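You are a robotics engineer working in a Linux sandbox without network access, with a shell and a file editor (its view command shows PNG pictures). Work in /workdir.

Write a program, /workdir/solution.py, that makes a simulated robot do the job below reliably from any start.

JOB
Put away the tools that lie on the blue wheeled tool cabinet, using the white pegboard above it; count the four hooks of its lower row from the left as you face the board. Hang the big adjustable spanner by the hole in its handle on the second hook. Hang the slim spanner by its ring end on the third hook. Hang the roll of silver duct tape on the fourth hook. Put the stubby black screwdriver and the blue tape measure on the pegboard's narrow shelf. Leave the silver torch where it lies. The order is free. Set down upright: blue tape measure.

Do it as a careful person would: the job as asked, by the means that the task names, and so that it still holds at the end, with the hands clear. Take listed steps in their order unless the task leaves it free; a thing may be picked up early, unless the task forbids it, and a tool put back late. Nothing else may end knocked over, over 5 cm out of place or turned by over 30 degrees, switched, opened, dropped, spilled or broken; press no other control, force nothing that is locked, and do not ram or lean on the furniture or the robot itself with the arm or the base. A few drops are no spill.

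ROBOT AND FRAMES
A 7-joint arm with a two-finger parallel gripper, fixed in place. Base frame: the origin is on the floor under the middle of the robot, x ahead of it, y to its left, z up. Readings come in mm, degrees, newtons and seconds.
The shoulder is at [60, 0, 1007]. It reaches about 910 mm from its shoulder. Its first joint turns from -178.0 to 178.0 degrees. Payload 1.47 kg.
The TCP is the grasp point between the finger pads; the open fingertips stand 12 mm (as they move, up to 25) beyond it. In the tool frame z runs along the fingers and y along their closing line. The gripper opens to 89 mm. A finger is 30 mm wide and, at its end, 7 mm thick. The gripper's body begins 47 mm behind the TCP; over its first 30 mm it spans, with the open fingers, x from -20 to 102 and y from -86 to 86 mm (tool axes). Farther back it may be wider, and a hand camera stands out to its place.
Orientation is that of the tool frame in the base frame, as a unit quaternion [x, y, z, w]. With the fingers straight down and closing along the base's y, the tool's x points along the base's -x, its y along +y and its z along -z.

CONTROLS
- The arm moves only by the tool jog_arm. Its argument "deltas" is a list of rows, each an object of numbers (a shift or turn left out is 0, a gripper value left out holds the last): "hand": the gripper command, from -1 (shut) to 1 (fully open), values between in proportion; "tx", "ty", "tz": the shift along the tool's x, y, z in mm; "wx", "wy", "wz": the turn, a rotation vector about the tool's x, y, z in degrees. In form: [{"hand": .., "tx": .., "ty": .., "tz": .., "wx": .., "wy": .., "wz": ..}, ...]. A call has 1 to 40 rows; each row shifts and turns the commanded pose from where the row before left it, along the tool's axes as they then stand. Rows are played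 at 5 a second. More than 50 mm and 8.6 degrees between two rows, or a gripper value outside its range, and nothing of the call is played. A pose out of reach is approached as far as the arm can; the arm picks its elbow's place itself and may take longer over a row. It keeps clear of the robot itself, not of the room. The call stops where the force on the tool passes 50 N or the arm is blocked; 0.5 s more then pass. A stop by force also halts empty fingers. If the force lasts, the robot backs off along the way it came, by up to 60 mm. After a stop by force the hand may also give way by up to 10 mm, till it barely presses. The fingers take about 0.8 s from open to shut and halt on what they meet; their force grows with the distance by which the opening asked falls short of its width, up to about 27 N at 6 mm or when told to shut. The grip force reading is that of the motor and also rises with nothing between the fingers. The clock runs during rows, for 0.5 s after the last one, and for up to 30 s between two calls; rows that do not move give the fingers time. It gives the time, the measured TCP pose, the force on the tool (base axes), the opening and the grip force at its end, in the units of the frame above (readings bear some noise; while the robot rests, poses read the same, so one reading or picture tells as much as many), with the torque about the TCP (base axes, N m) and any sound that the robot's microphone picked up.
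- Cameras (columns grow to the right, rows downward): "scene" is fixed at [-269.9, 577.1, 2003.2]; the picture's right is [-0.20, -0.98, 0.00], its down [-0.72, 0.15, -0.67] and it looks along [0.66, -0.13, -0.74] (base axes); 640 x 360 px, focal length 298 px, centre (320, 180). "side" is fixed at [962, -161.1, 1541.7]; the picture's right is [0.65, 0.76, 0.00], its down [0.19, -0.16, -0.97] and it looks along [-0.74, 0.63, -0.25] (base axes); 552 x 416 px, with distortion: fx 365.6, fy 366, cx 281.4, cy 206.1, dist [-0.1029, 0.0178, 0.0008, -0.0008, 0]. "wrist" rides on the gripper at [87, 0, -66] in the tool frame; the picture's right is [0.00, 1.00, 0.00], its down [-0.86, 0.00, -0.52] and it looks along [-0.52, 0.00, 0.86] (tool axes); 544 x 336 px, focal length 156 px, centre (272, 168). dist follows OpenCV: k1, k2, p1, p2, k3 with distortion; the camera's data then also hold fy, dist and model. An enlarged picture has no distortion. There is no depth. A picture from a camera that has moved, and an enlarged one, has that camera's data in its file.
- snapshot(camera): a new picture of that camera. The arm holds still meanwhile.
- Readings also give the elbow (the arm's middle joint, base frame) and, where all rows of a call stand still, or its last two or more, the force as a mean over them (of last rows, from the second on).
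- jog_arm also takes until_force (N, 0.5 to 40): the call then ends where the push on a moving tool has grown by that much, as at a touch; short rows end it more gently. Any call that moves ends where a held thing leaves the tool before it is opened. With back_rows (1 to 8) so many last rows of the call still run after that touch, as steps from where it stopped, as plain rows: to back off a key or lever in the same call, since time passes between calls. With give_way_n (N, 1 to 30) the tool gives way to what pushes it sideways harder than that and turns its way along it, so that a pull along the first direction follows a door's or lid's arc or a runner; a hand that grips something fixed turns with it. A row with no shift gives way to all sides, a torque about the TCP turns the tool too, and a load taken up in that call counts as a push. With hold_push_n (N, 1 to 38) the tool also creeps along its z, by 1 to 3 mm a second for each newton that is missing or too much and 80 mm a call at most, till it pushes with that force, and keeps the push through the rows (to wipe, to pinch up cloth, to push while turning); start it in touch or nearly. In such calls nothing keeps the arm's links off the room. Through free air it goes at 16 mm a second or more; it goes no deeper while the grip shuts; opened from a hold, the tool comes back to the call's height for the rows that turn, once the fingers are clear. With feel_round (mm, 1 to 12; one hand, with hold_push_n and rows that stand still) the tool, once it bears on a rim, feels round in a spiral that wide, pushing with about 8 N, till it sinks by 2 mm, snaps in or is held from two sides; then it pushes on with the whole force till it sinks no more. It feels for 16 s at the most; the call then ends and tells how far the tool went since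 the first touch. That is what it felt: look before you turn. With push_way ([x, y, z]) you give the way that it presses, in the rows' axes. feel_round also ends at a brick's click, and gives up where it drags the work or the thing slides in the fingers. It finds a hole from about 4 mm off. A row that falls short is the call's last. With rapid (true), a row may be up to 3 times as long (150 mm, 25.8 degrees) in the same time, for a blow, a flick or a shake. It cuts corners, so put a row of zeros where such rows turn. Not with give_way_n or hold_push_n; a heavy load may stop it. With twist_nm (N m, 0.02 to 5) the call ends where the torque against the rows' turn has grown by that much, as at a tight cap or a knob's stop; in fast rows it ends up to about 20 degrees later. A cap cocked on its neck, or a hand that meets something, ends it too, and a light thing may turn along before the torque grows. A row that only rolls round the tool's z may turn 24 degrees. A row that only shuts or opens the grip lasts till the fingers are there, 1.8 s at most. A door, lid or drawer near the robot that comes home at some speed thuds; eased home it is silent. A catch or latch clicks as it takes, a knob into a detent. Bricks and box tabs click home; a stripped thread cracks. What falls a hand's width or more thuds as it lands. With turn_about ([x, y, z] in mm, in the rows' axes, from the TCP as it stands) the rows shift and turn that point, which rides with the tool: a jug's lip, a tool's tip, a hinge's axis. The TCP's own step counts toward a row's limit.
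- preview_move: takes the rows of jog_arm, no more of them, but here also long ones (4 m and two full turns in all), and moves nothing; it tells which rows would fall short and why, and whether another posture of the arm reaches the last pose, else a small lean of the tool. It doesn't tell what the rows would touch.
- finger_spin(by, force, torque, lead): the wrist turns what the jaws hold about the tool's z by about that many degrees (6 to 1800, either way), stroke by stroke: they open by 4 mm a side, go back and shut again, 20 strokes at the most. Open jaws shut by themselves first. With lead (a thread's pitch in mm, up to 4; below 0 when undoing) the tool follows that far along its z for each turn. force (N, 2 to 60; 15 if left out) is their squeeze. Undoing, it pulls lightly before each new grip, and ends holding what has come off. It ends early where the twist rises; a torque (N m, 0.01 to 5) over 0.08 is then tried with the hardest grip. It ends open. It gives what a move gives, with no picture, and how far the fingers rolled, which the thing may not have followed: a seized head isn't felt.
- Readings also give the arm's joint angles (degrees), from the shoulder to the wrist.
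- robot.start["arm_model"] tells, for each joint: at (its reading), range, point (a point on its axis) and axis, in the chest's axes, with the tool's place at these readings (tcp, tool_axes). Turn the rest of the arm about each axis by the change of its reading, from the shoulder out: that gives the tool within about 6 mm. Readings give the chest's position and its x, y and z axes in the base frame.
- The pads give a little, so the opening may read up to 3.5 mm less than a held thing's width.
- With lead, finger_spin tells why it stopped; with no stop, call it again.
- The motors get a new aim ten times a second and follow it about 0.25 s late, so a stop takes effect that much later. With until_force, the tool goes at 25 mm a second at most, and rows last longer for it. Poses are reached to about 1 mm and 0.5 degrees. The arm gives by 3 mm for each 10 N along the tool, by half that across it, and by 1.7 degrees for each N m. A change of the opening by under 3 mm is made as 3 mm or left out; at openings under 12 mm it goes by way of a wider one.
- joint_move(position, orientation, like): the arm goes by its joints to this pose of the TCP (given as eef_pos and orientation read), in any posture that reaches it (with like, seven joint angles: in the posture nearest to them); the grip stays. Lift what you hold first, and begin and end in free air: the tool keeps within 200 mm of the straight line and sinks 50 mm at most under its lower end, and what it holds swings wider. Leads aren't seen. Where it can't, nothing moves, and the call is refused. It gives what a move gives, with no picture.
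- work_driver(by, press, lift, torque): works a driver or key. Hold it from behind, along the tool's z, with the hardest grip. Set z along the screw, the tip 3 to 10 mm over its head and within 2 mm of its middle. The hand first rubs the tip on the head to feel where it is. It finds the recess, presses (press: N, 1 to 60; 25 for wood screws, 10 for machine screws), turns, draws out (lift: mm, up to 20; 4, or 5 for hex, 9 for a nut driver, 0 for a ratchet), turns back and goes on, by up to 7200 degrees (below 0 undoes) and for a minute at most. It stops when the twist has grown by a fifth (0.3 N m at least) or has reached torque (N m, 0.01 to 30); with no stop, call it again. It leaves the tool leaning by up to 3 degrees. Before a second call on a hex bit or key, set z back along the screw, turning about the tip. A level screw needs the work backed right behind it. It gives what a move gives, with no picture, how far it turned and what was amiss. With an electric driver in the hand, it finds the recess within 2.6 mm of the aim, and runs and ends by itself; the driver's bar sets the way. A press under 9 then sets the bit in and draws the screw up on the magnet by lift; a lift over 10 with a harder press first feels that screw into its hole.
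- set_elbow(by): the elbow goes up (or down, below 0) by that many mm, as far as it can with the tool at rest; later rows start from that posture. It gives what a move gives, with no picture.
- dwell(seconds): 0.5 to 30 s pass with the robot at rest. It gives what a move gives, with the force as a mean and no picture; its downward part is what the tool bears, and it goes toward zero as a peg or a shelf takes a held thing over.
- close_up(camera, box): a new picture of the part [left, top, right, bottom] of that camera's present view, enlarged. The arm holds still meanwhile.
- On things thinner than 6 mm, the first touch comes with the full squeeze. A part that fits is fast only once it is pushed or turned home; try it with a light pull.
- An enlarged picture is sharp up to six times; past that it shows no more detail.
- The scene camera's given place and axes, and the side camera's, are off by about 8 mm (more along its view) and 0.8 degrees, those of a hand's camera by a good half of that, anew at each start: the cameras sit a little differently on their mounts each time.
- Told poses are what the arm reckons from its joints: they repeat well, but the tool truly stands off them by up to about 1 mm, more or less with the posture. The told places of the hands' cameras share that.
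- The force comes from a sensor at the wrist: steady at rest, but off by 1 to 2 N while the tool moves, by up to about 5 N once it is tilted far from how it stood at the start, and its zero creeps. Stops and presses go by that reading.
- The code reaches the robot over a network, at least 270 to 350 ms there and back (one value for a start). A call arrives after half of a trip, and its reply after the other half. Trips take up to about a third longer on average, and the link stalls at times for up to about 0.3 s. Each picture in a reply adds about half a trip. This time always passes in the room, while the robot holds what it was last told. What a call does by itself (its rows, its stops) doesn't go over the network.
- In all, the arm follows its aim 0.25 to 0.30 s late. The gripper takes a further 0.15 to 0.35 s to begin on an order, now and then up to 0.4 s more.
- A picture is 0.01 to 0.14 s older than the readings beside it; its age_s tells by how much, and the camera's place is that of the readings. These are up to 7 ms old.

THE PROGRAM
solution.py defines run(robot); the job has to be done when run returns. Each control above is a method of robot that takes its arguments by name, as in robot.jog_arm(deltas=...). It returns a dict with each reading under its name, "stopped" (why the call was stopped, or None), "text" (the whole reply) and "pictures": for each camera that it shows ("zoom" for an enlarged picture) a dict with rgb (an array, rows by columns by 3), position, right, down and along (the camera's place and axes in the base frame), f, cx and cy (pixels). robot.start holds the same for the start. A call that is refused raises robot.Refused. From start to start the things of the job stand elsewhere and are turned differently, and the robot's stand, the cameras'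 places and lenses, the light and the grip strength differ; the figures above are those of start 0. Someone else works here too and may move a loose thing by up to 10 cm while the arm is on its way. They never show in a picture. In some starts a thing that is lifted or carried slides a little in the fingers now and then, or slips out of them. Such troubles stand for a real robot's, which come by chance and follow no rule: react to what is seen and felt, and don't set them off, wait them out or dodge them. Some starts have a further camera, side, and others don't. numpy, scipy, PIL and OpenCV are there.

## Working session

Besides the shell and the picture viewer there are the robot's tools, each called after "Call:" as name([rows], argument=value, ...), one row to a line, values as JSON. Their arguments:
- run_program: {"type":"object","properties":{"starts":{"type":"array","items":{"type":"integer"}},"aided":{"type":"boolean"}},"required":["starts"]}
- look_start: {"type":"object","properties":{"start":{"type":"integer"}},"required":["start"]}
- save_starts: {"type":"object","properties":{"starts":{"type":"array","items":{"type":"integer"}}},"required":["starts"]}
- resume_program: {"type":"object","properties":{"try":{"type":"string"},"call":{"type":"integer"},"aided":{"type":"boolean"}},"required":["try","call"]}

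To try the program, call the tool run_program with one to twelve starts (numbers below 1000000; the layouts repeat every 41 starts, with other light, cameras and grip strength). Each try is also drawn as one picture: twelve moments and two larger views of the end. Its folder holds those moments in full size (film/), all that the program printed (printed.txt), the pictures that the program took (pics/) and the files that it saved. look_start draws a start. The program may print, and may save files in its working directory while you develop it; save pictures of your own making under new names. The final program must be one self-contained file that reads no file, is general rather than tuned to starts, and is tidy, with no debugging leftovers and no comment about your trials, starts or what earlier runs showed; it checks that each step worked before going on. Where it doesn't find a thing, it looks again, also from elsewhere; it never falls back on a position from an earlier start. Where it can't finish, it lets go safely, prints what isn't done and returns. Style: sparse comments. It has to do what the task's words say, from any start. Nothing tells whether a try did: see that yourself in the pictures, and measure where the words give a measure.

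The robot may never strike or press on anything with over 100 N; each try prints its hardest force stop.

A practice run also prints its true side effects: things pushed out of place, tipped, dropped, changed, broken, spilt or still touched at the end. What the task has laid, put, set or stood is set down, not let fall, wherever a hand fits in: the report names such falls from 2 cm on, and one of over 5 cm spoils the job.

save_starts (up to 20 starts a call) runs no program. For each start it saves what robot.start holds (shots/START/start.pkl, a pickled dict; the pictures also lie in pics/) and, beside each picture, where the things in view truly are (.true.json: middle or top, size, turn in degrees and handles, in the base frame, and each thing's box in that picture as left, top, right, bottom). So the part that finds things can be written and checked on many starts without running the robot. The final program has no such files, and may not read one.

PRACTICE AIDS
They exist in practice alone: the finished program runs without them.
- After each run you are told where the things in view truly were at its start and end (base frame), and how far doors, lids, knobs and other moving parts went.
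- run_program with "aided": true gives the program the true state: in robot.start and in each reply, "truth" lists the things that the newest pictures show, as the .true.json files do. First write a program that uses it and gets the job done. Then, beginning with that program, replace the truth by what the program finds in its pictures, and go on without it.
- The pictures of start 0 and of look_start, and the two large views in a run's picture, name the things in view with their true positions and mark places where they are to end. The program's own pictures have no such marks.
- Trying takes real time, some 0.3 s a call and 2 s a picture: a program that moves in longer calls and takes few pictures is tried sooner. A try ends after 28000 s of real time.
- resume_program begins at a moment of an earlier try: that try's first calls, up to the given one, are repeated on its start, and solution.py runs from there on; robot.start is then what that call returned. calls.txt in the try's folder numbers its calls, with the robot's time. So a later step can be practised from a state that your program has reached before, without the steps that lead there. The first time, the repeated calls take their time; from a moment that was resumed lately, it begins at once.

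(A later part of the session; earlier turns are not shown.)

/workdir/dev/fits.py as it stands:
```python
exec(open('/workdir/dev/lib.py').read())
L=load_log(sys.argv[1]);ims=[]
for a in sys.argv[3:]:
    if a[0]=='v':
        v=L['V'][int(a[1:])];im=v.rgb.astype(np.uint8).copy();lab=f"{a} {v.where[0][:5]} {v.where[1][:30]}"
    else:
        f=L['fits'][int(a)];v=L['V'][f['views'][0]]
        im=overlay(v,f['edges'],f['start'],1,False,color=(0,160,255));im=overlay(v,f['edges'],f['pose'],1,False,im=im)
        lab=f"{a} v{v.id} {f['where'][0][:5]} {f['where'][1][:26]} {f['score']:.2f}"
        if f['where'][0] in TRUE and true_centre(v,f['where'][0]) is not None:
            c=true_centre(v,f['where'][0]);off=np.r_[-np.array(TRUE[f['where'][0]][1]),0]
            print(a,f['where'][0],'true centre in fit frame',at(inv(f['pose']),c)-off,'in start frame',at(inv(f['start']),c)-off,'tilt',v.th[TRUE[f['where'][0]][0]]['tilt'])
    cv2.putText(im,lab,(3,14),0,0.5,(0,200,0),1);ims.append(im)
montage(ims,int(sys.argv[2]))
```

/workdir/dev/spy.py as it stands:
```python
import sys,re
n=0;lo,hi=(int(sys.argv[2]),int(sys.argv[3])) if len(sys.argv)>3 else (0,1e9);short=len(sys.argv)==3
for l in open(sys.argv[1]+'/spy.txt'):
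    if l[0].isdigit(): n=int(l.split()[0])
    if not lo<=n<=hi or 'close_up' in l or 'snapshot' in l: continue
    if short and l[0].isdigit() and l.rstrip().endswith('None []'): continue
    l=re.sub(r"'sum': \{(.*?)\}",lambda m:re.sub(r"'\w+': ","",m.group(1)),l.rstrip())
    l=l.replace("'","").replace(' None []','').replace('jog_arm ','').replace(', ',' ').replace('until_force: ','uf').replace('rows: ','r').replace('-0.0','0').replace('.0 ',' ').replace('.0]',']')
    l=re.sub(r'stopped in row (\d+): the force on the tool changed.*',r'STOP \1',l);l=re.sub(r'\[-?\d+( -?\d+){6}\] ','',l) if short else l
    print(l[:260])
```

View /workdir/view/m.png

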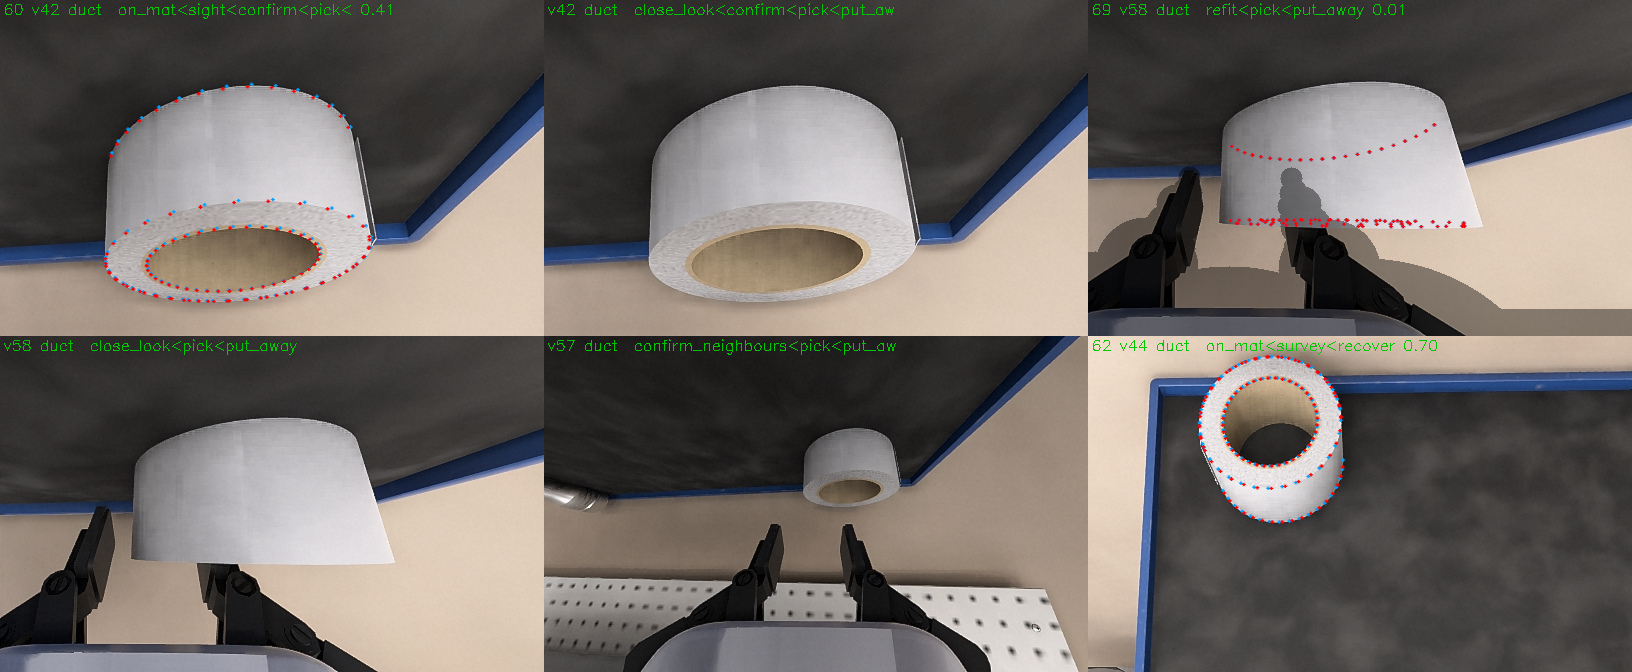

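```bash
cd /workdir/dev; python3 fits.py 021_start24 3 92 99 v64 105 106 110; python3 spy.py ../runs/021_start24 18 75 | cut -c1-220
```

```text
92 duct tape true centre in fit frame [1.14 3.98 0.  ] in start frame [-0.74  4.57  0.  ] tilt 0
99 duct tape true centre in fit frame [-1.75 -2.64  0.  ] in start frame [1.14 3.98 0.  ] tilt 0
105 duct tape true centre in fit frame [ 2.87 -2.47  0.  ] in start frame [2.29 2.69 0.  ] tilt 0
106 duct tape true centre in fit frame [ 2.39 -2.95  0.  ] in start frame [ 2.4  -2.93  0.  ] tilt 0
110 duct tape true centre in fit frame [1.98 3.32 0.  ] in start frame [ 2.09 -1.98  0.  ] tilt 0
20 travel<reach {r8 17.5 250.4 32.9 -9.9 -5.3 -6.9} -> 38.2 [100.3 -358.8 1268] [108 -32 -28 103 -41 84 29] F [0.1 0.5 -0.4] w 88.9
# fit 0  survey view 6 score 0.76 sight 0.95 [-0.5 1 0 0 0 0.5]
# search adjustable spanner 0.82 [47.2 -180.6 964.5] -89 [0 0 1]
# search slim spanner 0.90 [-116 -209.9 964] -54 [0 0 1]
# search duct tape 0.68 [-187.5 -61 984] -179 [0 0 1]
# search torch 0.77 [244.3 -99 982] 89 [0 0 1]
# search tape measure 0.70 [24.3 -35 993.5] -91 [0 0 1]
# search screwdriver 0.75 [231.3 -340.7 976.5] -174 [0 0 1]
# move screwdriver 290  grip z [0.87 0 -0.5] w 35 62 goal [12 -65 1244] 12s
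24 set_width<pick {r1 0.4} -> 68.2 [100.2 -358.7 1268] [108 -32 -28 102 -41 84 29] F [0.1 0.3 -0.4] w 61.9
25 travel<pick {r12 -123.3 150.2 108.7 55.8 7 -63.7} -> 71.5 [267.5 -341 1117.9] [137 -70 -69 85 -24 103 -57] F [-0.3 -0.3 0.1] w 61.9
26 raise_elbow<travel set_elbow {by: 78.55388469973536} -> 73 [267.7 -341.1 1117.7] [131 -51 -84 86 -5 98 -72] F [-0.2 0.1 0.1] w 61.9
27 travel<pick {r3 -50.7 14.4 10.3 4.6 14.2 -17.8} -> 74.5 [292 -334.9 1070.4] [136 -66 -87 82 -6 102 -90] F [-0.2 0.1 0.2] w 61.9
28 raise_elbow<travel set_elbow {by: 50.364545671649466} -> 75.9 [293.4 -334.8 1070.4] [137 -52 -101 82 7 102 -101] F [0.1 -0.4 0.1] w 61.9
# fit 19 screwdriver on_mat<sight<confirm view 12 score 0.63 sight 0.99 [5.6 -1.7 0 0 0 2.4]
# fit 20 adjustable spanner on_mat<sight<confirm_neighbours view 13 score 0.81 sight 0.99 [-1.8 -6.5 0 0 0 -0.5]
# fit 21 torch on_mat<sight<confirm_neighbours view 13 score 0.83 sight 0.93 [-1.2 -1 0 0 0 2.9]
31 pick<put_away {uf6 r10 -37 4.4 93.3 2.2 0 -1.5} -> 82.4 [231.1 -339.3 992] [135 -54 -101 99 5 89 -106] F [0 0.1 0.3] w 61.9
# fit 22 screwdriver refit<pick<put_away view 14 score 0.66 sight 0.88 [0 0.8 0 0 0 0.1]
# fit 23 screwdriver refit<pick<put_away view 14 score 0.68 sight 0.87 [-2 1.4 0 0 0 -0.3]
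33 set_width<pick {r1 -1.0} -> 84.8 [231.2 -339.2 992.2] [135 -54 -101 99 5 89 -106] F [0 0.5 0.1] w 35.3
34 pick<put_away {r10 42.9 -0.1 -89.7 0 0 0.0} -> 87.7 [286.1 -331.1 1072.7] [140 -54 -101 78 6 105 -100] F [-0.5 -0.1 -0.6] w 35.3
35 travel<present {r12 216 38 -53.6 -26.1 -3.4 10.8} -> 91.2 [221.7 -291.5 1285.7] [125 -31 -84 80 25 86 -78] F [0.7 0 -1] w 34.9
36 travel<present {r12 152 -2.6 175.1 -18.7 2.2 28.4} -> 94.5 [28.6 -172.7 1327.4] [152 -11 -98 82 32 51 -39] F [0.1 -0.3 -1] w 34.9
37 travel<present {r3 -1.9 3.6 22.3 -1 0.5 3.7} -> 96 [17.4 -157 1314.1] [160 -14 -102 83 27 46 -33] F [0.1 0 -0.3] w 34.9
# fit 24 screwdriver refit<check_hold<present view 15 score 0.73 sight 0.99 [-0.5 0.9 -0.3 0.1 0.3 0.4]
# fit 25 screwdriver refit<check_hold<present view 15 score 0.80 sight 0.99 [2.2 0.9 -2.1 0.9 5.6 1]
39 feel<carry_in {uf5 r8 27.4 58.1 66.5 -0.1 0.2 -0.2} -> 100.1 [18.1 -101.6 1300.4] [175 -42 -91 70 -22 46 -10] F [-0.1 0.1 -1] w 34.9 None [out of reach approached as far as the arm can: row 6 (row 6: joint 1 at its en
!! screwdriver: the arm falls short
40 back_out<deliver {uf20 r12 -17 -36.2 -40.7 0 -0.2 0.2} -> 103.4 [16.9 -157.1 1314.1] [159 -38 -80 83 -19 44 -7] F [0.1 -0.2 -0.9] w 34.9
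41 travel<present {r7 0 -0.5 -1 -0.2 0.3 -0.2} -> 105.9 [17.6 -156.8 1314.3] [158 -38 -80 84 -17 43 -8] F [-0.1 -0.2 -0.9] w 34.9
42 raise_elbow<travel set_elbow {by: 47.63190280962385} -> 107.6 [18.6 -156.8 1314.4] [157 -16 -97 83 23 44 -31] F [0 0 -1] w 34.9
# fit 26 screwdriver refit<check_hold<present view 16 score 0.67 sight 0.99 [-0.6 1.1 -0.5 0.2 0.4 0.5]
# fit 27 screwdriver refit<check_hold<present view 16 score 0.77 sight 0.99 [1.7 0.9 -3.7 0.3 3.9 1.4]
44 feel<carry_in {uf5 r8 26.9 56.9 67.7 0.3 -0.2 -0.1} -> 111.8 [19 -101.1 1300.9] [175 -41 -93 70 -18 46 -12] F [0.5 -0.1 -0.7] w 34.9 None [out of reach approached as far as the arm can: row 6 (row 6: joint 1 at its en
!! screwdriver: the arm falls short
45 back_out<deliver {uf20 r12 -17.2 -35.9 -41.3 -0.4 0.1 0.1} -> 115.2 [18.4 -156.2 1314] [158 -36 -81 84 -15 42 -9] F [0.1 -0.1 -0.7] w 34.9
46 travel<present {r7 -6.8 -0.5 -5.6 2 7.6 -0.8} -> 117.6 [18 -159.1 1314] [153 -40 -76 93 -14 30 -12] F [-0.4 -0.2 -0.7] w 34.9
47 raise_elbow<travel set_elbow {by: 58.9599630121329} -> 119.6 [19.4 -158.6 1314.1] [144 -14 -86 91 39 36 -45] F [0.1 0.2 -0.6] w 34.9
# fit 28 screwdriver refit<check_hold<present view 17 score 0.54 sight 0.99 [-0.3 0.9 -0.5 0.4 0.2 0]
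# fit 29 screwdriver refit<check_hold<present view 17 score 0.71 sight 0.99 [1.1 1.5 -5.5 0.6 2 1.5]
49 feel<carry_in {uf5 r8 16.2 59.8 69 0.2 -0.2 -0.1} -> 124.7 [18.8 -78 1293.3] [176 -46 -92 74 -19 35 -16] F [-0.1 -0.1 -1] w 34.9 None [out of reach approached as far as the arm can: row 8 (row 8: joint 1 at its end (1
!! screwdriver: the arm falls short
50 back_out<deliver {uf20 r17 -14.8 -53.8 -61.9 -0.7 0.3 0.3} -> 129 [18.9 -159.1 1312.8] [153 -40 -76 93 -16 30 -11] F [0.1 -0.1 -1.1] w 34.9
!! screwdriver: it needs a new grip
51 travel<present {r12 -212.5 83 -23 -35.3 -1.1 3.1} -> 133.3 [114.6 -224.1 1112.6] [61 -13 -20 137 -40 -8 34] F [0.1 0.5 -1] w 34.9
52 travel<present {r2 -35.3 6.7 9.4 -2.2 -1.7 -0.6} -> 134.6 [122 -232.4 1078] [36 -11 3 141 -41 -12 36] F [1.4 0.2 -0.8] w 34.9
# fit 30 screwdriver refit<check_hold<present view 18 score 0.73 sight 0.99 [-0.8 1.2 -0.5 0.2 0.4 0.7]
# fit 31 screwdriver refit<check_hold<present view 18 score 0.80 sight 0.99 [2.5 1.2 -2.8 0.3 14.1 0.1]
54 feel<carry_in {uf5 r5 -48.5 -0.6 28 -0.1 -0.1 -0.3} -> 138.4 [121.2 -232.2 1021.5] [1 -6 41 147 -16 -23 16] F [0.5 0.1 -0.7] w 34.6
55 feel<carry_in {uf4 r5 -17 0 9.6 0 -0.1 0.2} -> 140.3 [121.9 -232.6 1001.9] [-2 -3 47 148 -5 -27 5] F [0.6 0.1 -0.9] w 34.6
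56 feel<lower {uf3 r26 -22.6 -0.1 12.9 0 0 0.0} -> 143.3 [120.9 -232.6 994.5] [-1 -1 48 148 0 -28 0] F [0.4 0.1 0.6] w 34.6 STOP 10
57 set_width<let_go {r1 0.1} -> 144.8 [120.9 -232.6 994.6] [-2 -1 48 148 -2 -28 2] F [0.4 0.2 0.3] w 47.2
58 back_out<let_go {uf20 r19 37.7 -0.2 -86.7 0 0 0} -> 149.5 [123.6 -289.4 1071.1] [38 -22 -3 149 -56 -12 48] F [0.3 0.4 0.8] w 47.2
# move screwdriver 338  grip z [0.77 0 -0.64] w 35 62 goal [-23 -65 1244] 5s
59 set_width<pick {r1 0.4} -> 152.2 [123.7 -289.2 1071.1] [38 -22 -3 149 -56 -12 48] F [0.5 0 0.2] w 62.3
60 travel<pick {r2 5.1 0 6 -0.1 -9.9 -0.3} -> 153.7 [123.9 -281.9 1073.1] [76 -26 -32 143 -47 12 35] F [0.1 0.3 -0.1] w 62.3
# fit 32 screwdriver on_mat<sight<confirm view 19 score 0.74 sight 0.99 [-0.1 4.1 0 0 0 0.8]
62 pick<put_away {uf6 r9 -29 -3.9 89 0.7 -0.2 -0.4} -> 159.2 [116.8 -232.8 993.7] [61 -3 -24 137 -61 -8 53] F [0.9 -0.1 0.1] w 62.3
# fit 33 screwdriver refit<pick<put_away view 20 score 0.70 sight 0.88 [0.1 -0.6 0 0 0 0.3]
# fit 34 screwdriver refit<pick<put_away view 20 score 0.63 sight 0.88 [0 -3.2 0 0 0 3]
64 set_width<pick {r1 -1.0} -> 161.6 [117.2 -233.1 993.4] [61 -3 -24 137 -61 -8 53] F [0.5 0 0.3] w 35.6
65 pick<put_away {r10 30.7 0.1 -90.9 0 0 0.0} -> 164.5 [119.5 -283.3 1075.3] [75 -26 -30 144 -42 12 31] F [0.3 0.1 -0.8] w 35.6
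66 travel<present {r12 218.9 -35.2 -46.8 12.7 0.2 -3.9} -> 168.7 [106.9 -206.7 1267.4] [99 -18 -44 105 -13 37 4] F [0.4 0.1 -0.2] w 0 stopped in row 11: the held thing left the tool; the commanded pose is now the measure
!! screwdriver: it slipped out of the fingers
67 set_width<recover {r1 0.4} -> 170.6 [106.9 -206.6 1267.5] [99 -18 -44 105 -13 37 4] F [0.4 0 -0.1] w 61.9
68 travel<reach {r4 -101.7 30.6 -95.9 -9 -21.1 5.2} -> 172.5 [153.4 -343.1 1269.5] [89 -29 -28 101 -23 76 16] F [0.6 0.1 0.1] w 61.9
72 travel<reach {r7 -22.2 -251 4.2 10.4 2 6.4} -> 176.6 [-100.5 -358.6 1269.6] [95 -16 -12 96 -16 69 43] F [-0.3 -0.3 -0.1] w 61.9
# fit 35 screwdriver survey<recover view 21 score 0.69 sight 0.90 [0.2 1.5 0 0 0 -0.1]
# fit 36 adjustable spanner on_mat<survey<recover view 21 score 0.77 sight 0.99 [-0.8 0 0 0 0 0.1]
# fit 37 slim spanner on_mat<survey<recover view 21 score 0.92 sight 0.99 [-0.7 0.4 0 0 0 0]
# fit 38 duct tape on_mat<survey<recover view 23 score 0.71 sight 0.99 [0 -1.1 0 0 0 -18.5]
# fit 39 torch on_mat<survey<recover view 22 score 0.79 sight 0.99 [0.9 -1.1 0 0 0 0.5]
# fit 40 tape measure on_mat<survey<recover view 22 score 0.67 sight 0.99 [-1 -0.1 0 0 0 0.5]
# search screwdriver 0.68 [-7.4 -133.3 976.5] 24 [0 0 1]
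# move screwdriver 388  grip z [0.87 0 -0.5] w 35 62 goal [12 -65 1244] 20s
```

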